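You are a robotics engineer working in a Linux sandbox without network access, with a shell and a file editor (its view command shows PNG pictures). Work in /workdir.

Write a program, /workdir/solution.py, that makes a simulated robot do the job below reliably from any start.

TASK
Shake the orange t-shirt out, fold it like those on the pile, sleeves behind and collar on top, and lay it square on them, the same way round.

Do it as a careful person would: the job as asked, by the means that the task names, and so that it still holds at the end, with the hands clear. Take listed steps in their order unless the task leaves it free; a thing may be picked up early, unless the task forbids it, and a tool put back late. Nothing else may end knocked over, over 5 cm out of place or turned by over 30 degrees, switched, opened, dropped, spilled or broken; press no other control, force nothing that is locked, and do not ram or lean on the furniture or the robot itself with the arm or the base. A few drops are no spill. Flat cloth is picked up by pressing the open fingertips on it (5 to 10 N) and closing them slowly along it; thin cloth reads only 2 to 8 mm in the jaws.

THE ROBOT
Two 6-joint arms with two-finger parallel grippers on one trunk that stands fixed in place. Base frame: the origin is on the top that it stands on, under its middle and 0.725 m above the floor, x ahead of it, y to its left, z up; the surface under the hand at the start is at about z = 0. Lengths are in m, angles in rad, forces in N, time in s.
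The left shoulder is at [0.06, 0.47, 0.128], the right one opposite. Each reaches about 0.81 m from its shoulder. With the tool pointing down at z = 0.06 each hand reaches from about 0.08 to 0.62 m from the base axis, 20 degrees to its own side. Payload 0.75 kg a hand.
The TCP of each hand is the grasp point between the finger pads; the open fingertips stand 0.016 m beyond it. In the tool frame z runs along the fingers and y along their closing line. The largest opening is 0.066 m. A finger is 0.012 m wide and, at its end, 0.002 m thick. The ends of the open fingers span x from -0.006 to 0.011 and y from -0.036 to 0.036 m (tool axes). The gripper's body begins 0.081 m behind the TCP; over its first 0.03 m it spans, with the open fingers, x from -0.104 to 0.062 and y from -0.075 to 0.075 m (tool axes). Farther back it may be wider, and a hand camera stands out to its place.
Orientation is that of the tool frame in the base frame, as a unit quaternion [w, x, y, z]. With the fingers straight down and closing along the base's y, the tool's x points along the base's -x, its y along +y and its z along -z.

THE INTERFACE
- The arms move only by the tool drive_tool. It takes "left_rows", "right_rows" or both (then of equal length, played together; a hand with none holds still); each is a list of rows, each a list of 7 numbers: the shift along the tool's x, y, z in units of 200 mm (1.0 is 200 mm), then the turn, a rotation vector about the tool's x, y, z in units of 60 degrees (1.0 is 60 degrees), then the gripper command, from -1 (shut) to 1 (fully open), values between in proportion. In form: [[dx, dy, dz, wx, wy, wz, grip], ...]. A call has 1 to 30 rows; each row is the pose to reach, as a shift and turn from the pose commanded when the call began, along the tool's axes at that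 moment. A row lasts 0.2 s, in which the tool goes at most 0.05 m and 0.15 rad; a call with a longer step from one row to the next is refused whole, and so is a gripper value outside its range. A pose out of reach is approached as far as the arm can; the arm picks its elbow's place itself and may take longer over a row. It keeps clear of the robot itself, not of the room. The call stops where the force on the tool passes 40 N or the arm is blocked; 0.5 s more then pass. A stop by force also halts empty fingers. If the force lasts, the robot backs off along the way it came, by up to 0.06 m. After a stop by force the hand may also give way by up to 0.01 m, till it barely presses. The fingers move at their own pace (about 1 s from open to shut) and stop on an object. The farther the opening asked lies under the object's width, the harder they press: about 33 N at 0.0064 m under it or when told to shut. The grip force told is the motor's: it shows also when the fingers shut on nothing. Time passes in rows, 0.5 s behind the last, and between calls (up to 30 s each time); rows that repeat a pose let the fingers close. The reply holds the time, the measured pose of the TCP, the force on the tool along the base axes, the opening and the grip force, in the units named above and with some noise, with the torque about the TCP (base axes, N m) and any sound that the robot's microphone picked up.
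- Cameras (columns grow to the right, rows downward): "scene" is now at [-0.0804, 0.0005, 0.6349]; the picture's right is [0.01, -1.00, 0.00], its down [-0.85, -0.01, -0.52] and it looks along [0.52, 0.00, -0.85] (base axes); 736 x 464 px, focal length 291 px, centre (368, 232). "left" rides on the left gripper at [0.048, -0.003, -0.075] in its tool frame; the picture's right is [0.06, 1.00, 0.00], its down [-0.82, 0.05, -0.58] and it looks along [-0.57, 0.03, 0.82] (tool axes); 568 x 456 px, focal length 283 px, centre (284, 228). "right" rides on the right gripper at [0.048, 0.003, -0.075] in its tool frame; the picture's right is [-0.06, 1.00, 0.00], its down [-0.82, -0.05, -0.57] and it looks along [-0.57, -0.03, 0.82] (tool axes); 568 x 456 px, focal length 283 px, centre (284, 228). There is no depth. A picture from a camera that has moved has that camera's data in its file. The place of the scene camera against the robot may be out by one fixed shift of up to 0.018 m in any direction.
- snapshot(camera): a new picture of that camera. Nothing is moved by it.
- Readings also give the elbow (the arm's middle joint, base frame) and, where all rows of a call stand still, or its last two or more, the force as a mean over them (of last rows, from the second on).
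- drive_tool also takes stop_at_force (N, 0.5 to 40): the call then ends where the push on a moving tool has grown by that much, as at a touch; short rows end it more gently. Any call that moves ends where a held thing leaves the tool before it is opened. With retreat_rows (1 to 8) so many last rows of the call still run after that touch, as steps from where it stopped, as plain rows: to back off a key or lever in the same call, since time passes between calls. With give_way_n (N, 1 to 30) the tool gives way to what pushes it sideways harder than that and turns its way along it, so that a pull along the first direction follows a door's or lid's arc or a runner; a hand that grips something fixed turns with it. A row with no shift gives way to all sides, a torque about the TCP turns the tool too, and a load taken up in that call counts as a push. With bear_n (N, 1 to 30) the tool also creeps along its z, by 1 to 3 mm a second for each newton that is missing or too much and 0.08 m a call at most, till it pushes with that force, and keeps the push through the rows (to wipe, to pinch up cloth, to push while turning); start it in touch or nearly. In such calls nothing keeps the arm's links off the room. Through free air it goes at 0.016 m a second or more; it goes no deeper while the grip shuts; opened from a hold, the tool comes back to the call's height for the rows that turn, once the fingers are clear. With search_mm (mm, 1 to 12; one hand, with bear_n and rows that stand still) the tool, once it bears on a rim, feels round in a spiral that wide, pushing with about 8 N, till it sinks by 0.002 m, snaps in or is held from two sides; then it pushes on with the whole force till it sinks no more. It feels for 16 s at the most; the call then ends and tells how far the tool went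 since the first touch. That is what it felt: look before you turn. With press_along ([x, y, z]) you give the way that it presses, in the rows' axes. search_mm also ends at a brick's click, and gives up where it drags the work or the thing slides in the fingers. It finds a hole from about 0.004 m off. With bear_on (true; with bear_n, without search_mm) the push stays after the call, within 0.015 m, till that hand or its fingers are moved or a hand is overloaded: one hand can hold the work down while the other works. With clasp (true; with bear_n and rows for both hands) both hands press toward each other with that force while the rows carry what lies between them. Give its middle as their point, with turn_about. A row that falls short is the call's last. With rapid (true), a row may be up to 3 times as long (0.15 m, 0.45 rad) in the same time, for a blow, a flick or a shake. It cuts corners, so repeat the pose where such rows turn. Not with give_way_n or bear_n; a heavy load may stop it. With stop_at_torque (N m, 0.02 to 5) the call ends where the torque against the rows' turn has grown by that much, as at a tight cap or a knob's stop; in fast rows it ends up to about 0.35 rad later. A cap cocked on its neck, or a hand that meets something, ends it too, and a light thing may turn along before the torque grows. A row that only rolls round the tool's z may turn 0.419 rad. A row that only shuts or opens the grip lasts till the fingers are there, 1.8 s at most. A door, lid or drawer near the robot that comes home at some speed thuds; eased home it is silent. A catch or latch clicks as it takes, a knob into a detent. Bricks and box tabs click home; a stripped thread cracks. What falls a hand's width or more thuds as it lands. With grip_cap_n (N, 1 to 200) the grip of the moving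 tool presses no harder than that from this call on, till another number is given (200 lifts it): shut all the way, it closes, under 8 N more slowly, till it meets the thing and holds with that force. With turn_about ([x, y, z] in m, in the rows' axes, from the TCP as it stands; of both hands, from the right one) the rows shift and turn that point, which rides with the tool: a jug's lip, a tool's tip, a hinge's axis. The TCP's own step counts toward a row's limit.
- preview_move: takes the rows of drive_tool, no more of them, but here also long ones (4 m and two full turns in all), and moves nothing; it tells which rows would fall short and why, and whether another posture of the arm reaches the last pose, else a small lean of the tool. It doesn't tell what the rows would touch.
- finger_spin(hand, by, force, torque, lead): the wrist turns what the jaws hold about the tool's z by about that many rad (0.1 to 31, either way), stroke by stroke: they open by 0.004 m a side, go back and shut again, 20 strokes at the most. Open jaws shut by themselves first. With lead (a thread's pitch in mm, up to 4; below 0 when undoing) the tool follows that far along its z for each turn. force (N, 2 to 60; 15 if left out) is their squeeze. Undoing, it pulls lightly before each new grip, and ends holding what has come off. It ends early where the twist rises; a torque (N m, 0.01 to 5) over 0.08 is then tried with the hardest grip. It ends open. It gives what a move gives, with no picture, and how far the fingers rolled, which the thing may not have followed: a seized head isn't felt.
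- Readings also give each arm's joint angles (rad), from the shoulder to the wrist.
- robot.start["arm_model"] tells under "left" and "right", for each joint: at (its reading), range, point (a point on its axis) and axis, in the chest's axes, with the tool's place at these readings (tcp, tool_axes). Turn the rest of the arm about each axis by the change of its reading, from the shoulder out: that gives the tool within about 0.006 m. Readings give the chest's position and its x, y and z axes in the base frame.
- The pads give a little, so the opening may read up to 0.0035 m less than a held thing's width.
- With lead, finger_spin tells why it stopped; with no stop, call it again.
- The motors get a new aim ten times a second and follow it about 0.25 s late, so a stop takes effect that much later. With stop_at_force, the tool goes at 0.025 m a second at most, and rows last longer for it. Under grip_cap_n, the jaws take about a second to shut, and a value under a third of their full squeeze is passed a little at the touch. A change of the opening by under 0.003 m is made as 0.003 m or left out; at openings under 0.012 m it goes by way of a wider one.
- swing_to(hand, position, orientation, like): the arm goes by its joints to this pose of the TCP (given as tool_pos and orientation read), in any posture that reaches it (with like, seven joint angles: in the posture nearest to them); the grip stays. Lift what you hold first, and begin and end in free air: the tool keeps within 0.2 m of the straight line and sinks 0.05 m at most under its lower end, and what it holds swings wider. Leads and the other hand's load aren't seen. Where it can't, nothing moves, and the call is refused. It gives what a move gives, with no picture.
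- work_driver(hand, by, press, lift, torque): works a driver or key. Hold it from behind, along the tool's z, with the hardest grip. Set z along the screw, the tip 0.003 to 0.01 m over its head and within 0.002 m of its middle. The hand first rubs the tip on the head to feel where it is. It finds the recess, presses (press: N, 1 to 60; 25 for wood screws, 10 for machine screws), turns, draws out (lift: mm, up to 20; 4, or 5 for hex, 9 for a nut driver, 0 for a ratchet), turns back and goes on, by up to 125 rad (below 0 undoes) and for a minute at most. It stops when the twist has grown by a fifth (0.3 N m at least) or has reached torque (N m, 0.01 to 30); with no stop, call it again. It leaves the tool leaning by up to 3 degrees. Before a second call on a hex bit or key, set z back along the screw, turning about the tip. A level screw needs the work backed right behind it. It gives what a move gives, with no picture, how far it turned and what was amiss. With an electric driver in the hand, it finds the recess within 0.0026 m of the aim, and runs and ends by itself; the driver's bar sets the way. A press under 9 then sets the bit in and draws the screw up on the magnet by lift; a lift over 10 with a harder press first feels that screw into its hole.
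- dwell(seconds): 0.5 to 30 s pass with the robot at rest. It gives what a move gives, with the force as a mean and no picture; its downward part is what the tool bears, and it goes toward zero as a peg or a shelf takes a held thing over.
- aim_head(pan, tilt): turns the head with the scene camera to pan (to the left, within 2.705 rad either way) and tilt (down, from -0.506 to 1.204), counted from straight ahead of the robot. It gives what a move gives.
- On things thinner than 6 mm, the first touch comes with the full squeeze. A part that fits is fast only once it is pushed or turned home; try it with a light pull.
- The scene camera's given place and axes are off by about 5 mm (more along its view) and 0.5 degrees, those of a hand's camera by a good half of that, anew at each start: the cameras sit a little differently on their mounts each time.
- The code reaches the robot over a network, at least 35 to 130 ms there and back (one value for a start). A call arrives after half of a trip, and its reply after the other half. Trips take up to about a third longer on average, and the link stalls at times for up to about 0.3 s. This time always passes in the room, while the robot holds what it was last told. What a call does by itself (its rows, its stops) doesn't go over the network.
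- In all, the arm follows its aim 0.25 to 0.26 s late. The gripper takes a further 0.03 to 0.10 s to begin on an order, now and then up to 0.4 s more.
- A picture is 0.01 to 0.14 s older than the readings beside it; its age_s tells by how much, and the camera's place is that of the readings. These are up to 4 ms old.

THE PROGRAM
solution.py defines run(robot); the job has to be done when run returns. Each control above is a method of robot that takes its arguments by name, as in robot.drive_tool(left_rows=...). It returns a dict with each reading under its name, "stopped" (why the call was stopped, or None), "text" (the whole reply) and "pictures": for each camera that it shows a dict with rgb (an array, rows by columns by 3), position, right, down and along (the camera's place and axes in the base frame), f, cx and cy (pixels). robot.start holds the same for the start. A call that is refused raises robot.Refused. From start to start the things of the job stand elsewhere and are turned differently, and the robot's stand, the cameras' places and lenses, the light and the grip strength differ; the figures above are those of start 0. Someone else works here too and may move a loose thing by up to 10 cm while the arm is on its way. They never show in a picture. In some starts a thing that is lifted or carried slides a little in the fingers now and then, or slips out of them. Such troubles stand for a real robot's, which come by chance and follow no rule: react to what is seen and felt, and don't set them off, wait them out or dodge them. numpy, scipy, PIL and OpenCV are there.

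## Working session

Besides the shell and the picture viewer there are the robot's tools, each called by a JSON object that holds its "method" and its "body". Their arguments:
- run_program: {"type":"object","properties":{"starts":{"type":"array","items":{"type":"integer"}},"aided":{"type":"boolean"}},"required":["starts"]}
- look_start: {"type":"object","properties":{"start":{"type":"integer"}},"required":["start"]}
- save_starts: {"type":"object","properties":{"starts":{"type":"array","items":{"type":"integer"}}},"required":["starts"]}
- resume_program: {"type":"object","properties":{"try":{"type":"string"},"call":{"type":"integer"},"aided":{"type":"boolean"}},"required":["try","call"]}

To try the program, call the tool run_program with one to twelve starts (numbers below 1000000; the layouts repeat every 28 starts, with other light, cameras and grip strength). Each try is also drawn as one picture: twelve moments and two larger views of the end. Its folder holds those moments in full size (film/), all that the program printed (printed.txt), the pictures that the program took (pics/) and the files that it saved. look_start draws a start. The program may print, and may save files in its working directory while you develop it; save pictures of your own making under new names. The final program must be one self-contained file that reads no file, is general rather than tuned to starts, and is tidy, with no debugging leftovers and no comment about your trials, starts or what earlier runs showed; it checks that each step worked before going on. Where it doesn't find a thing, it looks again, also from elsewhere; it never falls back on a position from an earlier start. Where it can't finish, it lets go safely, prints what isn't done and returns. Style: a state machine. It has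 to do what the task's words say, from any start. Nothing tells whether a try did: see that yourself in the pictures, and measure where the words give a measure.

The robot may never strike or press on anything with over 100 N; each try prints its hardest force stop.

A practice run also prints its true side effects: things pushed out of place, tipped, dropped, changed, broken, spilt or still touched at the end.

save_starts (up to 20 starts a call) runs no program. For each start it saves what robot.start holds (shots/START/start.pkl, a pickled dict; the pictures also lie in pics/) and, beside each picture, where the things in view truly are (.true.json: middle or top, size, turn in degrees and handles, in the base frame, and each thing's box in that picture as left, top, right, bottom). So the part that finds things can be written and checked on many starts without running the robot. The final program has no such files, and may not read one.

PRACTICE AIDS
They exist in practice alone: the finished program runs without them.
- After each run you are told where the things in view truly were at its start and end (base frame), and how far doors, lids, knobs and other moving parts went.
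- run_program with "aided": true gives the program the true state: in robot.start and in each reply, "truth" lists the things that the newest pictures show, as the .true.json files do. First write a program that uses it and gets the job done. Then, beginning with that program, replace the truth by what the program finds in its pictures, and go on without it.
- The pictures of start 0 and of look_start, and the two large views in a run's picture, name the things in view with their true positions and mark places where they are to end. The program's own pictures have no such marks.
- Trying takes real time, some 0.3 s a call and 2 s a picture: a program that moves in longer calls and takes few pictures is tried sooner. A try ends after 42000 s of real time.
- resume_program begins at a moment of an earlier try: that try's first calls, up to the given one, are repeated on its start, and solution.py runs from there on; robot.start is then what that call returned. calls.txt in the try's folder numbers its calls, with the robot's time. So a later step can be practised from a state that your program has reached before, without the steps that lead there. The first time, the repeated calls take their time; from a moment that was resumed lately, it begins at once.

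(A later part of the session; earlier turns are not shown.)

```bash
cd /workdir; cat dev/see.py dev/fitting.py; cat dev/harness.py dev/ids.py
```

```text
class Frame(namedtuple('Frame', 'origin yaw')):
    """Axes on the table: s runs along yaw, t to the right of it."""

    def axes(self):
        return np.array([direction(self.yaw - math.pi / 2), direction(self.yaw)])

    def xy(self, *ts):
        return self.origin + np.asarray(ts[0] if len(ts) == 1 else ts, float) @ self.axes()

    def local(self, xy):
        return (np.asarray(xy)[..., :2] - self.origin) @ self.axes().T


def along_lines(lines, step):
    """Points and left-hand normals along polygonal lines."""
    points, normals = [], []
    for corners in map(np.array, lines):
        for a, b in zip(corners, corners[1:]):
            n = max(1, round(np.linalg.norm(b - a) / step))
            points += [a + (b - a) * (i + 0.5) / n for i in range(n)]
            normals += [unit([a[1] - b[1], b[0] - a[0]])] * n
    return np.array(points), np.array(normals)


def mirrored(line):
    return [line, np.array(line)[::-1] * [1, -1]]


# Outlines of the robot's own dark parts: on the table, and in the plane of the open fingertips.
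STAND_EDGES = [*mirrored([(0.168, 0.48), (0.168, 0.441), (0.103, 0.376), (0.016, 0.376), (-0.028, 0.422)]),
               [np.array([0.004, 0.0]) + 0.0545 * direction(a) for a in np.radians(np.arange(130, -131, -10))]]
FINGER_EDGES = mirrored([(0.004, 0.05), (0.0088, 0.033), (-0.001, 0.033), (-0.024, 0.0442)])


def camera_error(picture, edges=STAND_EDGES, grain=0.003):
    """The shift of a camera that puts these edges of the robot where they belong."""
    points, normals = along_lines(edges, 2.7 * grain)
    shade = np.log(cv2.GaussianBlur(picture['rgb'].astype(np.float32).mean(2), (0, 0), 0.6) + 10)
    best = np.zeros(3)
    for steps in (grain * np.arange(-9, 10), grain / 3 * np.arange(-4, 5)):
        shifts = best + np.stack(np.meshgrid(steps, steps, steps), -1).reshape(-1, 3)
        outer, inner = (sample(shade, picture, np.pad(points + k * normals, ((0, 0), (0, 1))) - shifts[:, None])
                        for k in (grain, -grain))
        score = np.tanh((outer - inner) / 0.6).mean(1) - 40 * shifts[:, 2] ** 2
        best = shifts[np.argmax(score)]
    return best


def mount_error(picture, pose):
    """The shift of a hand's camera along the tool's axes, from a picture of its fully open fingers."""
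    back = pose.rotation().inv()
    axes = {axis: back.apply(picture[axis]) for axis in ('right', 'down', 'along')}
    return camera_error(dict(picture, position=back.apply(picture['position'] - pose.tips()), **axes), FINGER_EDGES, 0.0008)


PILE_SIZE = (0.192, 0.218)
Pile = namedtuple('Pile', 'frame width length')


def find_pile(view):
    """The top shirt of the pile, its frame pointing away from the collar; None if it is not seen whole."""
    for contour in cv2.findContours(view.pile_mask(), cv2.RETR_EXTERNAL, cv2.CHAIN_APPROX_NONE)[0]:
        if not 0.03 < cv2.contourArea(contour) * MAP_STEP ** 2 < 0.06:
            continue
        edge = cell_to_xy(contour[:, 0, 1], contour[:, 0, 0])

        def box(yaw):
            return np.percentile(Frame(np.zeros(2), yaw).local(edge), [5, 95], axis=0)

        yaw = min(np.radians(np.arange(0, 90, 0.5)), key=lambda a: np.prod(np.diff(box(a), axis=0)))
        if np.diff(np.diff(box(yaw), axis=0)[0]) < 0:
            yaw += math.pi / 2
        low, high = box(yaw)
        if np.abs(high - low - PILE_SIZE).max() > 0.02:
            continue
        frame = Frame(Frame(np.zeros(2), yaw).xy((low + high) / 2), yaw)
        t, s = frame.local(edge).T
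        middle, sides = abs(t) < 0.02, [(abs(s) < 0.065) & (k * t > 0) for k in (-1, 1)]
        if s[middle & (s > 0)].mean() < -s[middle & (s < 0)].mean():
            yaw += math.pi
        yaw -= np.mean([np.polyfit(s[side], t[side], 1)[0] for side in sides])
        return Pile(Frame(frame.origin, wrap(yaw)), *(high - low))
    return None


# Stretches of the flat shirt's outline, as (t, s): t across it, s toward the collar, which ends at s = 0.
NECK_LINE = [(-0.066, -0.012), (-0.053, 0.0), (-0.03, -0.01), (0.0, -0.0135), (0.03, -0.01), (0.053, 0.0), (0.066, -0.012)]
SHOULDER_LINE = [(0.066, -0.014), (0.147, -0.057), (0.165, -0.071)]
CUFF_LINE = [(0.228, -0.156), (0.203, -0.188)]
CORNER_LINE = [(0.155, -0.32), (0.153, -0.424), (-0.02, -0.424)]
HEM_LINE = [(0.154, -0.35), (0.153, -0.424), (-0.153, -0.424), (-0.154, -0.35)]
ORANGE, TEAL = 0.15, -0.07  # the least excess of red over green in the shirt, and the most in the pile's top one

Match = namedtuple('Match', 'frame quality')
Band = namedtuple('Band', 'frame widths length ragged')
Packet = namedtuple('Packet', 'offset misplaced misshapen fill')


class Silhouette:
    """A garment's shape from above: its cells on the map, and the height of its outline."""

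    def __init__(self, mask, height):
        self.mask, self.height = mask.astype(np.uint8), height
        inner, outer = (cv2.distanceTransform(m, cv2.DIST_L2, 5) for m in (self.mask, 1 - self.mask))
        self.field = cv2.GaussianBlur(np.where(self.mask, inner - 0.5, 0.5 - outer) * MAP_STEP, (0, 0), 0.8)
        self.points = cell_to_xy(*np.nonzero(self.mask))

    def depth(self, xy):
        """How far inside the cloth these points lie; negative outside."""
        cells = (np.asarray(xy, float) - (MAP_X[0], MAP_Y[0])) / MAP_STEP
        return map_coordinates(self.field, cells.reshape(-1, 2).T, order=1, mode='nearest').reshape(cells.shape[:-1])

    def edge(self, start, way):
        """The last point of cloth on a ray."""
        ray = np.asarray(start) + np.arange(0, 0.5, 0.001)[:, None] * unit(way)
        inside = np.nonzero(self.depth(ray) > 0)[0]
        if not len(inside):
            raise Trouble('the cloth is not where its outline says')
        return ray[inside[-1]]

    def band(self, guess, half):
        """The cloth as a straight band, measured from half before to half behind the origin of a rough frame."""
        stations = np.linspace(-half, half, 9)
        sides = np.array([[guess.local(self.edge(guess.xy(0, s), k * guess.axes()[0]))[0] for k in (-1, 1)]
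                          for s in stations])
        slope, offset = np.polyfit(stations, sides.mean(1), 1)
        frame = Frame(guess.xy(offset, 0), guess.yaw - slope)
        widths = np.diff(sides)[:, 0]
        t, s = frame.local(self.points).T
        low, high = np.percentile(s, [0.3, 99.7])
        return Band(Frame(frame.xy(0, (low + high) / 2), frame.yaw), widths, high - low, abs(t).max() - np.median(widths) / 2)

    def match(self, lines, yaw, spread, near, within):
        """The best place for clockwise stretches of outline whose middle lies near a point."""
        points, normals = along_lines(lines, 0.006)
        middle = points.mean(0)
        coarse = cv2.GaussianBlur(self.mask.astype(np.float32), (0, 0), 1.5)[::2, ::2]
        cells = cell_to_xy(*(2 * np.indices(coarse.shape)))
        allowed = np.linalg.norm(cells - near, axis=-1) < within
        size = int(np.linalg.norm(points - middle, axis=1).max() / (2 * MAP_STEP)) + 5
        best = (-1.0, None, None)
        for angle in yaw + np.linspace(-spread, spread, 2 * int(spread / 0.06) + 1):
            kernel = np.zeros((2 * size + 1, 2 * size + 1), np.float32)
            for offset in (-0.009, -0.004, 0.004, 0.009):
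                spots = Frame(np.zeros(2), angle).xy(points - middle + offset * normals) / (2 * MAP_STEP)
                np.add.at(kernel, tuple(np.round(spots).astype(int).T + size), -np.sign(offset))
            score = cv2.filter2D(coarse, -1, kernel, borderType=cv2.BORDER_CONSTANT) * allowed
            k = np.unravel_index(np.argmax(score), score.shape)
            if score[k] > best[0]:
                best = (score[k], cells[k], angle)

        def misfit(q):
            return self.depth(Frame(q[:2], q[2]).xy(points - middle))

        q = least_squares(misfit, [*best[1], best[2]], loss='cauchy', f_scale=0.003, x_scale=[1, 1, 8],
                          diff_step=None, max_nfev=25).x
        frame = Frame(Frame(q[:2], q[2]).xy(-middle), q[2])
        inner, outer = (self.depth(frame.xy(points + k * normals)) for k in (-0.006, 0.006))
        return Match(frame, float(np.mean((inner > 0) & (outer < 0))))


def shirt_shape(view, heights=(0.004,)):
    return Silhouette(binary_fill_holes(view.cloth_mask(heights)), np.mean(heights))


def outline_rays(picture, colour):
    """The directions in which a hand's camera sees the outline of a garment, except where a finger bounds it."""
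    r, g, b = cv2.split(cv2.GaussianBlur(picture['rgb'].astype(np.float32), (0, 0), 1.2))
    red, blue = (r - g) / (r + g + b + 20), (b - g) / (r + g + b + 20) > 0.08
    cloth = cv2.morphologyEx(((red / colour > 1) & ~blue).astype(np.uint8), cv2.MORPH_OPEN, np.ones((5, 5)))
    beside = (((g > 0.5 * np.percentile(g, 97)) | blue) & (cloth == 0)).astype(np.uint8)
    v, u = np.nonzero((cloth - cv2.erode(cloth, np.ones((3, 3)))) * cv2.dilate(beside, np.ones((9, 9))))
    return picture['along'] + (np.outer(u + 0.5 - picture['cx'], picture['right'])
                               + np.outer(v + 0.5 - picture['cy'], picture['down'])) / picture['f']


def hand_error(picture, tips, shape, colour):
    """How far the fingertips truly lie from where they are read, by a garment's outline in the hand's camera."""
    rays = outline_rays(picture, colour)

    def hits(q):
        turn = Rotation.from_rotvec(q[3:])
        eye, ways = tips + q[:3] + turn.apply(picture['position'] - tips), turn.apply(rays)
        return eye[:2] + ways[:, :2] * (shape.height - eye[2]) / np.minimum(ways[:, 2:], -0.01)

    if len(rays) > 100:
        rays = rays[(np.linalg.norm(hits(np.zeros(6)) - tips[:2], axis=1) < 0.16) & (abs(shape.depth(hits(np.zeros(6)))) < 0.03)]
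    if len(rays) < 100:
        return np.zeros(2)
    likely = np.array([0.012, 0.012, 0.006, 0.06, 0.06, 0.06])
    q = np.zeros(6)
    for blur in (0.008, 0.002):
        q = least_squares(lambda q: np.append(np.arcsinh(shape.depth(hits(q)) / blur) * math.sqrt(40 / len(rays)), q / likely),
                          q, x_scale=likely, max_nfev=30).x
    fitting = np.mean(abs(shape.depth(hits(q))) < 0.003)
    log('SIGHT', 1e3 * q[:3], np.degrees(q[3:]), len(rays), fitting)  #dev
    return q[:2] * (fitting > 0.6 and np.linalg.norm(q[:2]) < 0.03)

import pickle as _pk, time as _t
_LOG=open('log.txt','w'); V={}; CUR={'state':'','tag':None,'k':0}
def log(*a):
    if a[0]=='STATE': CUR.update(state=a[1],k=0)
    if a[0]=='TAG': CUR['tag']=a[1]; return
    print(*[np.round(x,3) if isinstance(x,(np.ndarray,float,np.floating)) else x for x in a],file=_LOG); _LOG.flush()
class Spy:
    def __init__(s,robot):
        s.r=robot; s.start=robot.start; s.Refused=robot.Refused; s.n=0; s.rec=[]; s.truth=robot.start.get('truth'); s.arms=None; s.t0=_t.time()
    def shirt(s):
        T=[x for x in (s.truth or []) if 'orange' in x['name']]
        return T[0] if T else None
    def __getattr__(s,name):
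        def f(**kw):
            if name=='snapshot':
                tag=CUR['tag']; CUR['tag']=None
                if not tag: tag=CUR['state']+(str(CUR['k']) if CUR['k'] else ''); CUR['k']+=1
                CUR['last']=tag; log('LOOK',tag)
            cmd={h:(q.p.copy(),q.rotation().as_quat()) for h,q in s.arms.pose.items()} if s.arms else None
            rep=getattr(s.r,name)(**kw); s.n+=1
            if rep.get('truth'): s.truth=rep['truth']
            s.rec.append((name,kw,cmd,{k:v for k,v in rep.items() if k not in('pictures','text')}))
            if name=='snapshot':
                _pk.dump(s.rec,open('rec.pkl','wb')); T=s.shirt()
                log(f'  #{s.n} snap',kw['camera'],*([T['own_corners'],T['neck'],T['lies_open']] if T else []))
            elif name=='drive_tool':
                hs=[h for h in HANDS if h+'_rows' in kw]
                log(f'  #{s.n} t={rep["clock"]} ({_t.time()-s.t0:.0f}s) n={len(kw[hs[0]+"_rows"])}',*[k for k in kw if 'rows' not in k and k!='press_along'],*[f'| {h[0]} {np.round(rep[h+"_tool_pos"],3).tolist()} F{rep[h+"_force"]} w{rep[h+"_width"]}' for h in hs],rep['stopped'] or '')
            return rep
        return f
def dev_start(robot):
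    V.clear(); V.update(variant(start_id(robot))); log('VARIANT',V); globals().update({k:v for k,v in V.items() if k.isupper()})
    spy=Spy(robot)
    if not all(h in robot.start.get('pictures',{}) for h in HANDS):
        spy.start=dict(robot.start,pictures={h:h for h in HANDS}); globals()['mount_error']=lambda h,q: np.array(globals().get('MOUNTS',{}).get(h,(0,0,0)))
    return spy
IDS={0: [0.3348, 0.3858, 0.3, -0.4705], 1: [0.3162, 0.4204, 0.2932, -0.4114], 2: [0.2607, 0.3864, 0.3002, -0.4698], 3: [0.3218, 0.3705, 0.3004, -0.4696], 4: [0.3367, 0.4742, 0.3003, -0.4701], 5: [0.2766, 0.3146, 0.2932, -0.4118], 6: [0.3072, 0.3771, 0.2931, -0.4114], 7: [0.2504, 0.3364, 0.2932, -0.4116], 8: [0.2974, 0.3705, 0.3002, -0.4693], 9: [0.3227, 0.4957, 0.3003, -0.4697], 10: [0.3268, 0.4486, 0.293, -0.4118], 11: [0.3253, 0.4488, 0.2934, -0.4118], 12: [0.2862, 0.4403, 0.3003, -0.4695], 13: [0.3512, 0.4587, 0.2929, -0.4114], 14: [0.3593, 0.4638, 0.3006, -0.4699], 15: [0.3702, 0.428, 0.3006, -0.4705], 16: [0.2763, 0.3517, 0.3001, -0.4706], 17: [0.2765, 0.3551, 0.3006, -0.4688], 18: [0.2754, 0.4204, 0.3003, -0.4707], 19: [0.3133, 0.4843, 0.2931, -0.4116], 20: [0.2832, 0.3732, 0.3001, -0.4699], 21: [0.2606, 0.3285, 0.2932, -0.4114], 22: [0.2795, 0.428, 0.3004, -0.4702], 23: [0.2862, 0.3067, 0.3002, -0.4701], 24: [0.3411, 0.438, 0.2932, -0.4118], 25: [0.3831, 0.4622, 0.2933, -0.4117], 26: [0.355, 0.4297, 0.3002, -0.4692], 27: [0.2902, 0.3399, 0.3004, -0.4697]}
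def start_id(robot):
    v=np.array(list(robot.start['left_tool_pos'][:2])+list(robot.start['right_tool_pos'][:2]))
    return min(IDS,key=lambda k:np.abs(v-IDS[k]).sum())
```

```bash
cd /workdir; cat dev/dry.py dev/fake.py dev/sp1.py dev/sp2.py dev/cs3.py dev/tg.py dev/z5.py dev/judge.py dev/tags.py dev/util.py; ls runs
```

```text
import os; os.chdir('/tmp')
import sys; sys.path.insert(0,'/workdir/dev')
from fake import *
src=open(os.environ.get('SRC','/workdir/solution.py')).read()
exec(src)
def mirr(line): return [(-t, s) for t, s in line[::-1]]
def poly(pts,hole=None):
    m=np.zeros(map_points(0).shape[:2],np.uint8)
    for p,c in((pts,1),(hole,0)):
        if p is not None: cv2.fillPoly(m,[((np.array(p)-(MAP_X[0],MAP_Y[0]))/MAP_STEP)[:,::-1].round().astype(np.int32)],c)
    return m
NECK,COLLAR,SEAM,CUFF,CUFF_END,ARMPIT,HEM=(0,-.014),(.053,0),(.147,-.057),(.25,-.128),(.202,-.19),(.158,-.179),(.153,-.424)
half=[NECK,(0.03,-0.01),COLLAR,(.066,-.012),SEAM,CUFF,CUFF_END,ARMPIT,HEM]; full=np.array(half+mirr(half)); kite=np.array([(0,-.11),(.02,-.13),(0,-.17),(-.02,-.13)])
strip=[NECK,(0.03,-0.01),COLLAR,(0.093,-0.026),(0.093,-0.424)]; strip=np.array(strip+mirr(strip))
packet=[NECK,(0.03,-0.01),COLLAR,(0.093,-0.026),(0.093,-0.226)]; packet=np.array(packet+mirr(packet))
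def box(x,y,r=0.012): return poly([(x-r,y-r),(x+r,y-r),(x+r,y+r),(x-r,y+r)])
def shirt(anchor,xy,yaw,front=True):
    F=Frame(np.zeros(2),R(yaw)); F=Frame(np.array(xy)-F.xy(anchor),R(yaw)); return poly(F.xy(full),F.xy(kite) if front else None)
FAIL=os.environ.get('FAIL','').split(',')
_log=log; _init=Job.__init__
hand_error=lambda *a: np.array([0.004,-0.003])
for sid in map(int,sys.argv[1:]):
    print('=====',sid); cnt={}; JOB=[None]
    Ls=iter([0.39,0.55]*35); View.hanging_length=lambda s,p: next(Ls)
    def mask(s,z=0):
        t=CUR['last']; cnt[t]=cnt.get(t,0)+1; A=JOB[0].arms
        if t in FAIL and cnt[t]<=int(os.environ.get('TIMES',1)): return box(.3,.1,.06) if not t.startswith('insp') else box(.45,-.09,.09)
        if t.startswith('find_tips'): return box(.17,.12) if A.opening['right']==0 else box(.17,-.06)
        if t=='spread':
            H=np.array([(.1,.3),(.3,.3),(.3,.08),(.24,-.03),(.1,-.13)])
            return poly(H*[1,-1]+[0,.17] if os.environ.get('COLLAR') and cnt[t]==1 else H)
        if t=='change_hands': return poly([(.2,.15),(.24,.13),(.3,-.08),(.24,-.3),(.15,-.13)])
        if t=='take_sleeve': return box(.28,.28)
        if t=='take_hem': return shirt(HEM,(.3,.3),202)
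        if t.startswith(('lay_by_diagonal','take_shoulder')): return shirt((.093,-.044),(.19,0),float(os.environ.get('YAW',205)))
        if t.startswith(('check_strip','fold_sides','gauge')): F=Frame(STRIP.xy(0,-.215),STRIP.yaw+math.pi); return poly(F.xy(strip*(float(os.environ.get('W',.87)),1.02)),F.xy(kite))
        if t.startswith(('drape','release','inspect')):
            P=JOB[0].pile.frame; F=Frame(P.xy(0.03*bool(os.environ.get('OFF'))*(cnt[t]==1)*(t=='drape1'),-.114),P.yaw+math.pi); return poly(F.xy(packet),F.xy(kite))
        if t.startswith('pick_up') and cnt.get('inspect'): P=JOB[0].pile.frame; return box(*P.origin,.09)
        return box(.15,.13,.08)
    View.cloth_mask=mask
    View.shows_print=lambda s,*a: not(os.environ.get('BACK') and CUR['last'].startswith('take_shoulder') and cnt.get('take_shoulder',0)<2); View.creases=lambda s,*a: 1e-3*(CUR['last']==os.environ.get('CREASE') and cnt[CUR['last']]<=int(os.environ.get('TIMES',1)))
    f=Fake(sid); pic=__import__('util').loadpic(f'/workdir/runs/023_start{112+sid%12}/pics/002_scene.png'); f.pics=lambda c: pic
    Spy.shirt=lambda s: None
    def init(s,r): _init(s,r); JOB[0]=s; globals().update(eval(os.environ.get('G','{}'))); V.update(eval(os.environ.get('G','{}')))
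    Job.__init__=init
    def log(*a):
        _log(*a)
        if a[0]=='STATE' and os.environ.get('V'): print('      ',a[1],round(f.clock))
        if a[0] in('TROUBLE','GAPS') or a[0] in('SHOULDER','HEM','STRIP','PACKET','SPREAD','FINAL','HELD','YOKE') and os.environ.get('V'): print(*a)
    f.pile=find_pile(View(pic)).frame; f.wall=find_pile(View(pic)).frame.origin@[.707,-.707]+.188; run(f); print('       end',round(f.clock))
"""Dry-run robot: checks row limits, reach, joint limits and clearances."""
import numpy as np, pickle, math
from scipy.spatial.transform import Rotation as Rot
from kin import ik, SH
class Refused(Exception): pass
def spheres(h,p,R):
    M=R.as_matrix(); out=[]
    for loc,r in [((0,0,0),.015),((0,0,-.04),.03),((0,.045,-.1),.033),((0,-.045,-.1),.033),((-.078,0,-.12),.034),((.045,0,-.085),.022),((0,0,-.14),.04),((0,0,-.2),.04)]:
        out.append((p+M@np.array(loc),r))
    w=p-0.2*M[:,2]; d=w-SH[h]; rr=np.hypot(d[0],d[1]); D=min(np.linalg.norm(d),.605)
    up=np.arctan2(d[2],rr)+np.arccos((.306**2+D*D-.09)/(2*.306*D)); e=SH[h]+.306*np.array([np.cos(up)*d[0]/rr,np.cos(up)*d[1]/rr,np.sin(up)])
    for t in np.linspace(0,1,7): out.append((e+t*(w-e),.04))
    return np.array([o[0] for o in out]),np.array([o[1] for o in out])
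class Fake:
    Refused=Refused
    def __init__(s,sid=0,pics=None):
        s.start=pickle.load(open(f'/workdir/shots/{sid}/start.pkl','rb')); s.pics=pics; s.st=dict(s.start); s.clock=0; s.wall=.62; s.n=0
        s.p={h:np.array(s.start[h+'_tool_pos']) for h in SH}
        s.R={h:Rot.from_quat(np.roll(s.start[h+'_orientation'],-1)) for h in SH}
    def rep(s):
        s.n+=1
        for h in SH:
            s.st[h+'_tool_pos']=s.p[h].tolist(); s.st[h+'_orientation']=np.roll(s.R[h].as_quat(),1).tolist()
            s.st[h+'_force']=[0,0,0]; s.st[h+'_moment']=[0,0,0]
        s.st['clock']=round(s.clock,1); s.st['stopped']=None
        return dict(s.st)
    def aim_head(s,**k): s.clock+=1; return s.rep()
    def dwell(s,seconds): s.clock+=seconds; return s.rep()
    def snapshot(s,camera):
        r=s.rep()
        if s.pics: r['pictures']={camera:s.pics(camera)}
        return r
    def drive_tool(s,**k):
        hs=[h for h in SH if h+'_rows' in k]; n=len(k[hs[0]+'_rows']); assert n<=30
        p0=dict(s.p); R0=dict(s.R); m=3 if k.get('rapid') else 1; worst={}
        def note(key,val,lim):
            if val<lim: worst[key]=min(worst.get(key,9),round(float(val),3))
        for i in range(n):
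            for h in hs:
                r=np.array(k[h+'_rows'][i]); p=p0[h]+R0[h].apply(r[:3]*.2); R=R0[h]*Rot.from_rotvec(r[3:6]*np.pi/3)
                if np.linalg.norm(p-s.p[h])>.05*m+1e-9 or (R*s.R[h].inv()).magnitude()>.15*m+1e-9: raise Refused(f'row {i} {h}')
                s.p[h]=p; s.R[h]=R; s.st[h+'_width']=max(0.006,(r[6]+1)*.033)
                q=ik(h,p,R); note(h+' reach',.606-q['d'],.012)
                if 'q' in q:
                    note(h+' pitch',q['q'][4],.25); note(h+' pitchmax',2.19-q['q'][4],.05); note(h+' roll',3.0-abs(q['q'][5]),.2); note(h+' elbow',3.1-q['q'][2],.1)
            S={h:spheres(h,s.p[h],s.R[h]) for h in SH}
            note('hands',(np.linalg.norm(S['left'][0][:,None]-S['right'][0][None],axis=2)-S['left'][1][:,None]-S['right'][1][None]).min(),.025)
            for h in hs:
                c,r=S[h]
                note(h+' post',(np.hypot(c[:,0]+.08*np.clip(c[:,2]-.0,0,1)/.63*0.5,c[:,1])-r-.025).min(),.025)
                note(h+' wall',(s.wall-(c[:,0]-c[:,1])/2**.5-r).min(),.02)
                if hasattr(s,'pile'):
                    e=np.maximum(np.column_stack([abs(s.pile.local(c))-(.095,.115),c[:,2]-.042]),0); note(h+' pile',(np.linalg.norm(e,axis=1)-r)[1:].min(),.012)
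                note(h+' table',(c[2:,2]-r[2:]).min(),.015)
                b=np.linalg.norm(c[:8]-(SH[h]*[1,1,.4]),axis=1)-r[:8]-.1; note(h+' base',b.min(),.02)
        s.clock+=.2*n+.6
        if 'bear_n' in k:
            for h in hs: s.p[h]=s.p[h]-[0,0,.011]
        if worst: print('  call',s.n+1,worst,{h:np.round(s.p[h],2).tolist() for h in hs})
        return s.rep()
import pickle,ast
from judge import *
DATA=[]
for run in sys.argv[1].split(','):
  for s in starts(run):
    fs,load=scenes(run,s); d=f'/workdir/runs/{run}_start{s}'; T=pickle.load(open(d+'/tags.pkl','rb')); L=open(d+'/log.txt').read().splitlines()
    snaps=[l for l in L if ' snap ' in l]
    for k,(t,f) in enumerate(T):
        if t!='spread': continue
        lab=None
        if snaps:
            v=[float(x) for x in re.findall(r'-?\d+\.\d+',snaps[k])]; lab=np.array(v[:15]).reshape(5,3)
        DATA.append((f'{s}:{os.path.basename(f).split("_")[0]}',load(f),lab,load(T[k-1][1]) if T[k-1][0]=='hang2' else None))
pickle.dump(DATA,open('/tmp/spread.pkl','wb'))
ims=[]; res=.0022; box=((-.26,.26),(-.1,.36))
for n,p,lab,_ in DATA:
    c=np.array([.145,.085]); im,A=rect(p,c,0,.004,box,res); q=lambda xy:(int(((xy[:2]-c)@A[0]-box[0][0])/res),int((box[1][1]-(xy[:2]-c)@A[1])/res))
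    if lab is not None:
        for x,col in zip(lab,[(255,0,0)]*2+[(0,255,0)]*2+[(0,255,255)]): cv2.circle(im,q(x),4,col,-1)
    cv2.putText(im,n,(4,16),0,.5,(255,0,255),2); ims.append(im)
grid(ims,8); print(len(ims))
import pickle,time
from judge import *
globals().update({k:v for k,v in S.items() if not k.startswith('__')})
mirrored=lambda l:[l,np.array(l)[::-1]*[-1,1]]
DATA=pickle.load(open('/tmp/spread.pkl','rb')); ims=[]; res=.0022; box=((-.26,.26),(-.1,.36))
SLEEVE=eval(os.environ.get('T','[(0.066,-0.014),(0.147,-0.057),(0.25,-0.128),(0.21,-0.18)]'))
for n,p,lab,_ in DATA:
    shape=shirt_shape(View(p)); t0=time.time()
    hem=shape.match([HEM_LINE], R(185), R(20), near=(0.36, 0.11), within=0.1)
    M=[shape.match([line],R(yaw),R(32),near=(0.32,y),within=0.13) for line,yaw,y in zip(mirrored(SLEEVE),(45,-45),(.08,.14))]
    truth='?' if lab is None else 'LR'[int(min(np.linalg.norm(lab[2:4,:2]-(.145,-.125),axis=1))<min(np.linalg.norm(lab[2:4,:2]-(.145,.295),axis=1)))]
    out,across=(shape.points-(.145,.085)).T; print(n,truth,'hem %.2f'%hem.quality,'w',*['%.3f'%(np.sum(abs(out-o)<.01)*4e-6/.02) for o in(.16,.2,.23)],'area %.4f'%(len(out)*4e-6),'L %.2f %3.0f  R %.2f %3.0f'%(M[0].quality,math.degrees(M[0].frame.yaw),M[1].quality,math.degrees(M[1].frame.yaw)),'%.2fs'%(time.time()-t0), '' if truth in '?'+'LR'[int(M[1].quality>M[0].quality)] else '<<<<')
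    c=np.array([.145,.085]); im,A=rect(p,c,0,.004,box,res); q=lambda xy:(int(((xy[:2]-c)@A[0]-box[0][0])/res),int((box[1][1]-(xy[:2]-c)@A[1])/res))
    k=int(M[1].quality>M[0].quality); cv2.polylines(im,[np.array([q(x) for x in M[k].frame.xy(np.array(mirrored(SLEEVE)[k]))])],False,[(255,0,0),(0,255,0)][k],2)
    cv2.putText(im,'%s %.2f %.2f %.2f'%(n,M[0].quality,M[1].quality,hem.quality),(4,16),0,.5,(255,0,255),2); ims.append(im)
grid(ims,9)
"""cs3.py run start tagregex [from to] : contact sheet of scene pictures"""
import pickle
from judge import *
run,s=sys.argv[1],int(sys.argv[2]); lo,hi=(int(sys.argv[4]),int(sys.argv[5])) if len(sys.argv)>5 else (0,9999); ims=[]
for t,f in pickle.load(open(f'/workdir/runs/{run}_start{s}/tags.pkl','rb')):
    n=int(os.path.basename(f).split('_')[0])
    if 'scene' not in f or not lo<=n<=hi or not re.fullmatch(sys.argv[3],t): continue
    im=cv2.imread(f)[20:330,150:560]; im=np.clip(im*(200/np.percentile(im,90)),0,255).astype('u1')
    k=float(os.environ.get('K',.62)); im=cv2.resize(im,None,fx=k,fy=k,interpolation=cv2.INTER_AREA)
    cv2.putText(im,f'{n} {t}',(4,16),0,.5,(255,0,255),2); ims.append(im)
grid(ims,int(os.environ.get('COLS',6)))
"""tg.py run tagregex kind [starts]"""
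import pickle
from judge import *
run,tag,kind=sys.argv[1:4]; ims=[]
for s in ([int(a) for a in sys.argv[4].split(',')] if len(sys.argv)>4 else starts(run)):
    fs,load=scenes(run,s); pile=None
    for t,f in pickle.load(open(f'/workdir/runs/{run}_start{s}/tags.pkl','rb')):
        if 'scene' not in f: continue
        if t in('survey','check_strip') and kind=='pile': pile=S['find_pile'](S['View'](load(f))) or pile
        if not re.fullmatch(tag,t): continue
        p=load(f); res=float(os.environ.get('RES',.0013))
        if kind=='pile': c=pile.frame.origin; yaw=pile.frame.yaw; z=.056; box=((-.16,.16),(-.16,.17)); r=(.0945,.1145)
        elif kind=='strip': c=np.array([.234,-.004]); yaw=math.radians(62); z=.008; box=((-.15,.15),(-.28,.26)); r=(.081,.22)
        else: c=np.array([.25,.05]); yaw=0; z=.004; box=((-.36,.36),(-.25,.3)); r=None
        im,A=rect(p,c,yaw,z,box,res); q=lambda t,s_:(int((t-box[0][0])/res),int((box[1][1]-s_)/res))
        if r: cv2.rectangle(im,q(-r[0],r[1]),q(r[0],-r[1]),(255,255,0),1)
        cv2.putText(im,f'{s} {t[:7]} {os.path.basename(f)[:3]}',(4,16),0,.5,(255,0,255),2); ims.append(im)
grid(ims,int(os.environ.get('COLS',6)))
import glob,re,sys
for d in sorted(glob.glob(f'/workdir/runs/{sys.argv[1]}_start*')):
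    out=[];st=''
    for l in open(d+'/log.txt'):
        w=l.split()
        if not w: continue
        if w[0]=='STATE':
            st=w[1]; c={'pick_up':'P','find_tips':'','spread':'S','take_sleeve':'sl','change_hands':'CHANGE','lay_by_sleeves':'','take_hem':'h','take_shoulder':'sh','check_strip':'STRIP','inspect':'I','recover':'\n      REC','take_corner':'CORNER'}.get(st,'')
            if c: out.append(c)
        if w[0]=='LENGTH': out.append(w[1][2:4])
        if w[0]=='PINCH' and st=='find_tips': out.append('(%s%.1f)'%(w[1][0],1e3*float(w[-1])))
        if w[0]=='SPREAD': out.append('[%s]'%' '.join(w[1:]))
        if w[0]=='HEM': out.append('[%s %s]'%(w[1],w[2][:3]))
        if w[0]=='TROUBLE': out.append('!'+' '.join(w[1:5]))
        if w[0]=='AGAIN' and w[1]=='back': out.append('\n      BACKUP')
    print(d[14:],*out)
"""judge.py run : end pictures rectified in the pile's frame, with the program's own measures"""
import sys,glob,math,re,os,numpy as np,cv2
from util import loadpic
S={'log':lambda *a:None}; exec(''.join(open('/workdir/dev/'+f).read() for f in('lib.py','see.py','fitting.py','job.py')),S)
def rect(p,c,yaw,z,box,res):
    A=np.array([[math.sin(yaw),-math.cos(yaw)],[math.cos(yaw),math.sin(yaw)]])
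    P=np.stack(np.meshgrid(np.arange(*box[0],res),np.arange(*box[1],res)[::-1]),-1)@A+c; P=np.dstack([P,np.full(P.shape[:2],z)])
    d=P-p['position']; zz=d@p['along']; u=p['cx']-.5+p['f']*(d@p['right'])/zz; v=p['cy']-.5+p['f']*(d@p['down'])/zz
    im=cv2.remap(cv2.cvtColor(p['rgb'],cv2.COLOR_RGB2BGR),u.astype('f4'),v.astype('f4'),cv2.INTER_CUBIC); return np.clip(im*(215/np.percentile(im,85)),0,255).astype('u1'),A
def grid(ims,cols,out='/workdir/dev/o.png'):
    ims=list(ims)
    while len(ims)%cols: ims.append(ims[0]*0)
    cv2.imwrite(out,np.vstack([np.hstack(ims[i:i+cols]) for i in range(0,len(ims),cols)]))
def scenes(run,s):
    fs=sorted(glob.glob(f'/workdir/runs/{run}_start{s}/pics/*_scene.png'))
    shift=S['camera_error'](loadpic(fs[1]))
    def load(f):
        p=loadpic(f); p['position']=p['position']+shift; return p
    return fs,load
def starts(run): return sorted(int(d.split('start')[1]) for d in glob.glob(f'/workdir/runs/{run}_start*'))
if __name__=='__main__':
    run=sys.argv[1]; ims=[]
    for s in ([int(a) for a in sys.argv[2].split(',')] if len(sys.argv)>2 else starts(run)):
        fs,load=scenes(run,s)
        pile=None
        for f in [f for t,f in __import__('pickle').load(open(f'/workdir/runs/{run}_start{s}/tags.pkl','rb')) if t in('survey','check_strip')][::-1]:
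            pile=S['find_pile'](S['View'](load(f)))
            if pile: break
        p=load(fs[-1]); v=S['View'](p)
        j=S['Job'].__new__(S['Job']); j.pile=pile
        try:
            k=j.measure_packet(v); cr=v.creases(pile.frame,(-0.085,0.085),(-0.06,0.1),0.062)
            sh=S['shirt_shape'](v,S['PACKET_HEIGHTS']); box=np.percentile(pile.frame.local(sh.points),[.1,99.9],axis=0)
            print(s,'pile',pile.frame.origin.round(3),round(math.degrees(pile.frame.yaw),1),round(pile.width,3),round(pile.length,3),'box',(box.T*1000).round().astype(int).tolist(),'neck %.0f'%(1000*(S['neck_offset'](sh,pile.frame,-pile.length/2)-.004)),'flaws %.4f %.4f fill %.3f crease %.1f'%(k.misplaced,k.misshapen,k.fill,cr*1e4))
        except S['Trouble'] as e: print(s,'trouble',e)
        res=float(os.environ.get('RES',.001)); box=((-.16,.16),(-.16,.17))
        im,A=rect(p,pile.frame.origin,pile.frame.yaw,.056,box,res); q=lambda t,s_:(int((t-box[0][0])/res),int((box[1][1]-s_)/res))
        cv2.rectangle(im,q(-.0945,.1145),q(.0945,-.1145),(255,255,0),1); cv2.putText(im,f'{s}',(10,22),0,.6,(255,0,255),2)
        ims.append(im)
    grid(ims,int(os.environ.get('COLS',4)))
"""tags.py run : tags.pkl for aided runs"""
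import sys,glob,pickle,os
for d in glob.glob(f'/workdir/runs/{sys.argv[1]}_start*'):
    T=[l.split()[1] for l in open(d+'/log.txt') if l.startswith('LOOK')]; fs=sorted(f for f in glob.glob(d+'/pics/*.png') if not os.path.basename(f).startswith('000'))
    if len(T)!=len(fs): print(d,len(T),len(fs))
    pickle.dump(list(zip(T,fs)),open(d+'/tags.pkl','wb'))
import pickle, json, cv2, numpy as np
def loadpic(path):
    im=cv2.cvtColor(cv2.imread(path),cv2.COLOR_BGR2RGB)
    j=json.load(open(path[:-4]+'.json'))
    p={k:(np.array(v) if isinstance(v,list) else v) for k,v in j.items()}
    p['rgb']=im
    return p
def proj(p,X):
    d=np.asarray(X,float)-p['position']
    z=d@p['along']
    return np.stack([p['cx']+p['f']*(d@p['right'])/z,p['cy']+p['f']*(d@p['down'])/z],-1),z
def unproj(p,uv,z=0):
    uv=np.asarray(uv,float)
    r=((uv[...,0:1]-p['cx'])*p['right']+(uv[...,1:2]-p['cy'])*p['down'])/p['f']+p['along']
    return p['position']+r*((z-p['position'][2])/r[...,2:3])
def top(p,z=0,x=(-0.3,0.8),y=(-0.7,0.7),res=0.002,grid=True):
    xs=np.arange(x[1],x[0],-res); ys=np.arange(y[1],y[0],-res)
    X=np.stack(np.broadcast_arrays(xs[:,None],ys[None,:],z),-1)
    uv,d=proj(p,X); uv[d<=0]=-10
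    im=cv2.remap(p['rgb'],uv[...,0].astype('f4')-.5,uv[...,1].astype('f4')-.5,cv2.INTER_CUBIC)
    im=cv2.cvtColor(im,cv2.COLOR_RGB2BGR)
    if grid:
        o=im.copy()
        for g in np.arange(-1,1.01,0.1):
            r=int(round((x[1]-g)/res)); c=int(round((y[1]-g)/res))
            cv2.line(o,(0,r),(im.shape[1],r),(0,255,255),1); cv2.line(o,(c,0),(c,im.shape[0]),(0,255,255),1)
        im=cv2.addWeighted(im,.8,o,.2,0)
        for g in np.arange(-1,1.01,0.1):
            r=int(round((x[1]-g)/res)); c=int(round((y[1]-g)/res))
            cv2.putText(im,f'{g:.1f}',(2,r),0,.4,(0,255,255),1); cv2.putText(im,f'{g:.1f}',(c,12),0,.4,(0,255,255),1)
    return im
002_start1
004_start0
005_start0
005_start1
005_start12
005_start4
006_start0
006_start1
006_start10
006_start11
006_start2
006_start3
006_start4
006_start5
006_start6
006_start7
006_start8
006_start9
007_start0
007_start1
007_start2
007_start3
008_start0
008_start1
008_start10
008_start11
008_start2
008_start3
008_start4
008_start5
008_start6
008_start7
008_start8
008_start9
009_start0
009_start1
009_start10
009_start11
009_start2
009_start3
009_start4
009_start5
009_start6
009_start7
009_start8
009_start9
010_start0
010_start1
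010_start10
010_start11
010_start2
010_start3
010_start4
010_start5
010_start6
010_start7
010_start8
010_start9
011_start4
012_start5
013_start0
013_start1
013_start10
013_start11
013_start2
013_start3
013_start4
013_start5
013_start6
013_start7
013_start8
013_start9
014_start0
014_start1
014_start10
014_start11
014_start2
014_start3
014_start4
014_start5
014_start6
014_start7
014_start8
014_start9
015_start0
015_start1
015_start10
015_start11
015_start2
015_start3
015_start4
015_start5
015_start6
015_start7
015_start8
015_start9
016_start0
016_start1
016_start10
016_start11
016_start2
016_start3
016_start4
016_start5
016_start6
016_start7
016_start8
016_start9
017_start0
017_start1
017_start10
017_start11
017_start2
017_start3
017_start4
017_start5
017_start6
017_start7
017_start8
017_start9
018_start12
018_start13
018_start14
018_start15
018_start16
018_start17
018_start18
018_start19
018_start20
018_start21
018_start22
018_start23
019_start0
019_start1
019_start10
019_start11
019_start2
019_start3
019_start4
019_start5
019_start6
019_start7
019_start8
019_start9
020_start0
020_start10
020_start13
020_start14
020_start22
020_start23
020_start24
020_start27
020_start3
020_start4
020_start7
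020_start9
021_start1
021_start12
021_start15
021_start16
021_start17
021_start18
021_start19
021_start2
021_start20
021_start21
021_start25
021_start26
023_start112
023_start113
023_start114
023_start115
023_start116
023_start117
023_start118
023_start119
023_start120
023_start121
023_start122
023_start123
024_start117
025_start117
026_start117
027_start0
027_start1
027_start10
027_start11
027_start2
027_start3
027_start4
027_start5
027_start6
027_start7
027_start8
027_start9
028_start12
028_start13
028_start14
028_start15
028_start16
028_start17
028_start18
028_start19
028_start20
028_start21
028_start22
028_start23
```

```bash
cd /workdir/dev; python3 z5.py 028; python3 z5.py 027; python3 sp1.py 028 && python3 sp2.py | head -80
```

```text
028_start12 P 39 (r3.0) 51 (l3.0) S [0.125 0.107 0.613] sl h [0.652 211] !no corner of the 
      REC 55 (l4.0) 44 (r3.0) 51 (l2.0) S [0.255 0.265 0.64] h [0.652 211] !no corner of the 
      REC 53 (l4.0) 49 (r4.0) 51 (l4.0) S [0.225 0.247 0.653] CHANGE 51 (l3.0) S [0.107 0.111 0.653] CHANGE 49 (l3.0) S [0.171 0.241 0.68] CHANGE 54 (l3.0) S [0.143 0.109 0.667] sl h [0.957 196] sh !no shoulder lies flat 
      REC 42 (r4.0) 40 (l7.0) 49 (r5.0) S [0.203 0.135 0.627] sl h [0.891 193] sh 
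      BACKUP 40 (l4.0) S [0.245 0.203 0.573] sl h [1.0 194] sh STRIP I 
      REC 28 (r3.0) 57 (l4.0) 42 (r4.0) S [0.273 0.303 0.893] h [0.891 206] sh STRIP I
028_start13 P 39 (r3.0) 56 (l3.0) S [0.199 0.149 0.613] sl h [0.978 202] sh STRIP !the sides are not 
      REC 30 (r3.0) 53 (l3.0) 40 (r3.0) S [0.113 0.069 0.493] sl h [0.674 150] !no corner of the 
      REC 51 (l7.0) 57 (r2.0) 56 (l3.0) S [0.219 0.177 0.573] sl h [1.0 201] sh STRIP I
028_start14 P 42 (r3.0) 57 (l3.0) S [0.165 0.111 0.44] sl h [1.0 211] sh STRIP !the shirt does not 
      REC 31 (r3.0) 56 (l2.0) 56 (r2.0) S [0.245 0.199 0.667] sl h [0.935 201] sh STRIP I
028_start15 P 4 (r3.0) 57 (l4.0) S [0.149 0.129 0.627] sl h [0.978 200] sh STRIP !forced 
      REC 30 (r4.0) 56 (l3.0) 50 (r2.0) S [0.133 0.087 0.36] sl h [0.935 210] sh !no shoulder lies flat 
      REC 42 (r4.0) 57 (l5.0) 48 (r3.0) S [0.197 0.145 0.573] sl h [0.891 204] sh STRIP I
028_start16 P 41 (r3.0) 57 (l2.0) S [0.181 0.129 0.64] sl h [0.978 200] sh STRIP I
028_start17 P 42 (r3.0) 54 (l4.0) S [0.181 0.143 0.627] sl h [1.0 199] sh STRIP I 
      REC 28 (r3.0) 51 (l4.0) 51 (r3.0) S [0.269 0.309 0.653] h [0.652 210] !no corner of the 
      REC 57 (l4.0) 57 (r3.0) 54 (l3.0) S [0.181 0.119 0.72] sl h [0.543 211] !no corner of the 
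      REC 48 (l3.0) 53 (r3.0) 56 (l4.0) S [0.195 0.133 0.68] sl h [0.565 191] !no corner of the 
      REC 57 (l3.0) 56 (r4.0) 57 (l3.0) S [0.247 0.273 0.6] h [0.674 209] !no corner of the 
      REC 57 (l2.0) 51 (r3.0) 56 (l3.0) S [0.251 0.289 0.453] h [0.652 211] !no corner of the 
      REC 56 (l3.0) 57 (r3.0) 56 (l2.0) S [0.253 0.281 0.467] h [0.652 210] !no corner of the 
      REC 56 (l2.0) 58 (r3.0) 57 (l3.0) S [0.257 0.293 0.48] h [0.652 210] !no corner of the 
      REC 57 (l3.0) 57 (r3.0) 55 (l3.0) S [0.245 0.305 0.667] h [0.652 212] !no corner of the 
      REC 57 (l3.0) 57 (r3.0) 51 (l2.0) S [0.197 0.245 0.667] CHANGE 57 (l3.0) S [0.173 0.139 0.667] sl h [0.957 198] sh 
      BACKUP !there is no time
028_start18 P 43 (r4.0) 58 (l3.0) S [0.263 0.247 0.893] h [0.913 205] sh STRIP !the sides are not 
      REC 31 (r3.0) 57 (l0.0) (a4.0) 55 (r4.0) S [0.245 0.185 0.693] sl h [1.0 193] sh STRIP I
028_start19 P 39 (r4.0) 57 (l5.0) S [0.143 0.105 0.573] sl h [1.0 199] sh STRIP !forced 
      REC 25 (r4.0) 57 (l8.0) 52 (r5.0) S [0.163 0.111 0.653] sl h [1.0 192] sh STRIP !the sides are not 
      REC P 40 (r4.0) 50 (l4.0) S [0.197 0.153 0.667] sl h [1.0 197] sh STRIP !the shirt does not 
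      REC 28 (r4.0) 57 (l4.0) 53 (r8.0) S [0.193 0.147 0.68] sl h [1.0 192] sh STRIP I
028_start20 P 40 (r4.0) 56 (l8.0) S !stopped in row 4 
      REC 57 (l4.0) 39 (r4.0) 57 (l7.0) S [0.203 0.143 0.64] sl h [1.0 195] sh STRIP I
028_start21 P 42 (r4.0) 55 (l4.0) S [0.137 0.109 0.547] sl h [0.87 200] sh STRIP !the shirt does not 
      REC 33 (r2.0) 57 (l5.0) 46 (r3.0) S [0.265 0.273 0.84] h [1.0 207] sh STRIP I 
      REC 26 (r3.0) 56 (l3.0) 50 (r3.0) S [0.153 0.101 0.533] sl h [0.63 168] !no corner of the 
      REC 55 (l3.0) 5 (r4.0) 44 (l3.0) S [0.113 0.137 0.413] CHANGE 57 (l3.0) S [0.271 0.243 0.64] h [0.978 187] sh 
      BACKUP 48 (l5.0) S [0.079 0.113 0.387] CHANGE 53 (l4.0) S [0.193 0.145 0.627] sl h [1.0 213] !the right hand holds 
      REC 54 (r3.0) 56 (l3.0) 55 (r4.0) S [0.141 0.165 0.507] CHANGE 51 (l2.0) S [0.155 0.063 0.6] sl h [0.652 224] !no corner of the 
      REC 56 (l3.0) 52 (r3.0) 49 (l4.0) S [0.101 0.061 0.68] sl h [0.674 220] !no corner of the 
      REC 48 (l4.0) 50 (r3.0) 49 (l4.0) S [0.191 0.121 0.56] sl h [0.652 248] !no corner of the
028_start22 P 38 (r2.0) 57 (l6.0) S [0.165 0.133 0.64] sl h [0.913 201] sh STRIP I
028_start23 P 38 (r4.0) 53 (l4.0) S [0.155 0.105 0.64] sl h [0.978 199] sh STRIP !no room for the 
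      REC !no room for the 
      REC !no room for the 
      REC !no room for the 
      REC !no room for the 
      REC !no room for the 
      REC !no room for the 
      REC !no room for the 
      REC !no room for the 
      REC !no room for the 
      REC !no room for the 
      REC !no room for the
027_start0
027_start1
027_start10
027_start11
027_start2
027_start3
027_start4
027_start5
027_start6
027_start7
027_start8
027_start9
49
12:031 R hem 0.61 w 0.000 0.000 0.000 area 0.0519 L 0.77  42  R 0.87 -21 0.19s 
12:081 L hem 0.64 w 0.300 0.234 0.233 area 0.0868 L 0.98  53  R 0.79 -10 0.19s 
12:123 L hem 0.65 w 0.245 0.236 0.169 area 0.0846 L 0.98  56  R 0.77  -8 0.18s 
12:144 R hem 0.65 w 0.030 0.000 0.000 area 0.0464 L 0.79  11  R 1.00 -52 0.19s 
12:165 L hem 0.68 w 0.246 0.153 0.054 area 0.0751 L 1.00  51  R 0.79 -12 0.19s 
12:185 R hem 0.67 w 0.000 0.000 0.000 area 0.0488 L 0.77  24  R 0.98 -39 0.18s 
12:250 R hem 0.63 w 0.148 0.028 0.000 area 0.0659 L 0.81  11  R 1.00 -52 0.18s 
12:300 R hem 0.57 w 0.261 0.223 0.132 area 0.0805 L 0.79  18  R 0.89 -45 0.17s 
12:410 L hem 0.89 w 0.331 0.329 0.322 area 0.1018 L 0.94  40  R 0.83 -20 0.17s 
13:032 R hem 0.61 w 0.277 0.055 0.000 area 0.0778 L 0.79  32  R 0.96 -29 0.16s 
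13:135 R hem 0.49 w 0.000 0.000 0.000 area 0.0497 L 0.38  59  R 0.83 -63 0.17s 
13:181 R hem 0.57 w 0.240 0.147 0.000 area 0.0731 L 0.81  19  R 0.98 -43 0.17s 
14:031 R hem 0.44 w 0.035 0.000 0.000 area 0.0578 L 0.62  25  R 0.70 -36 0.18s 
14:135 R hem 0.67 w 0.338 0.291 0.237 area 0.0872 L 0.79  29  R 0.98 -34 0.18s 
15:031 R hem 0.63 w 0.023 0.000 0.000 area 0.0677 L 0.79  41  R 0.94 -22 0.18s 
15:137 R hem 0.36 w 0.018 0.000 0.000 area 0.0542 L 0.81   8  R 0.87 -60 0.18s 
15:204 R hem 0.57 w 0.267 0.042 0.000 area 0.0754 L 0.79  32  R 0.96 -29 0.20s 
16:031 R hem 0.64 w 0.243 0.000 0.000 area 0.0719 L 0.79  32  R 0.98 -30 0.22s 
17:031 R hem 0.63 w 0.241 0.000 0.000 area 0.0741 L 0.79  36  R 0.98 -26 0.21s 
17:140 L hem 0.65 w 0.321 0.244 0.246 area 0.1005 L 0.96  49  R 0.79 -13 0.22s 
17:180 L hem 0.72 w 0.185 0.098 0.024 area 0.0677 L 1.00  62  R 0.81  -1 0.22s 
17:224 L hem 0.68 w 0.202 0.117 0.044 area 0.0713 L 1.00  62  R 0.79 -91 0.21s 
17:266 L hem 0.60 w 0.292 0.255 0.228 area 0.0895 L 0.89  50  R 0.79 -12 0.22s 
17:303 L hem 0.45 w 0.298 0.246 0.232 area 0.0885 L 0.91  46  R 0.74 -13 0.23s 
17:340 L hem 0.47 w 0.310 0.247 0.239 area 0.0906 L 0.91  42  R 0.79 -17 0.22s 
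17:377 L hem 0.48 w 0.319 0.245 0.247 area 0.0880 L 0.91  44  R 0.77 -14 0.21s 
17:414 L hem 0.67 w 0.302 0.249 0.236 area 0.0938 L 0.96  53  R 0.77 -12 0.22s 
17:451 L hem 0.67 w 0.265 0.217 0.113 area 0.0851 L 0.96  46  R 0.79 -17 0.22s 
17:470 R hem 0.67 w 0.202 0.000 0.000 area 0.0646 L 0.81  27  R 1.00 -36 0.22s 
18:031 R hem 0.89 w 0.324 0.323 0.320 area 0.0971 L 0.89  36  R 1.00 -25 0.22s 
18:138 R hem 0.69 w 0.323 0.260 0.194 area 0.0843 L 0.79  24  R 1.00 -39 0.21s 
19:031 R hem 0.57 w 0.000 0.000 0.000 area 0.0607 L 0.77  36  R 0.89 -26 0.21s 
19:145 R hem 0.65 w 0.121 0.000 0.000 area 0.0625 L 0.77  30  R 1.00 -34 0.22s 
19:230 R hem 0.67 w 0.285 0.050 0.000 area 0.0755 L 0.77  31  R 0.98 -30 0.21s 
19:329 R hem 0.68 w 0.262 0.023 0.000 area 0.0747 L 0.81  27  R 0.98 -36 0.21s 
20:064 R hem 0.64 w 0.260 0.116 0.000 area 0.0773 L 0.79  28  R 0.96 -34 0.19s 
21:031 R hem 0.55 w 0.000 0.000 0.000 area 0.0614 L 0.77  35  R 0.91 -28 0.20s 
21:142 R hem 0.84 w 0.334 0.331 0.327 area 0.1022 L 0.83  44  R 0.89 -19 0.20s 
21:244 R hem 0.53 w 0.057 0.000 0.000 area 0.0643 L 0.62  35  R 0.83 -27 0.19s 
21:286 L hem 0.41 w 0.007 0.000 0.000 area 0.0557 L 0.79  61  R 0.62 -47 0.19s 
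21:305 R hem 0.64 w 0.299 0.265 0.238 area 0.0874 L 0.79  22  R 0.96 -40 0.19s 
21:347 L hem 0.39 w 0.016 0.000 0.000 area 0.0442 L 0.68  80  R 0.81 -68 0.20s <<<<
21:366 R hem 0.63 w 0.169 0.006 0.000 area 0.0638 L 0.81  16  R 0.96 -46 0.20s 
21:415 R hem 0.51 w 0.033 0.000 0.000 area 0.0577 L 0.49  36  R 0.60 -32 0.21s 
21:434 L hem 0.60 w 0.006 0.000 0.000 area 0.0516 L 0.79  17  R 0.77 -48 0.21s 
21:476 L hem 0.68 w 0.000 0.000 0.000 area 0.0434 L 0.77  21  R 0.68 -43 0.21s 
21:518 L hem 0.56 w 0.168 0.092 0.013 area 0.0716 L 0.96  66  R 0.38 -74 0.21s 
22:031 R hem 0.64 w 0.110 0.000 0.000 area 0.0660 L 0.79  40  R 0.98 -23 0.20s 
23:031 R hem 0.64 w 0.029 0.000 0.000 area 0.0616 L 0.77  32  R 0.98 -31 0.19s 
```

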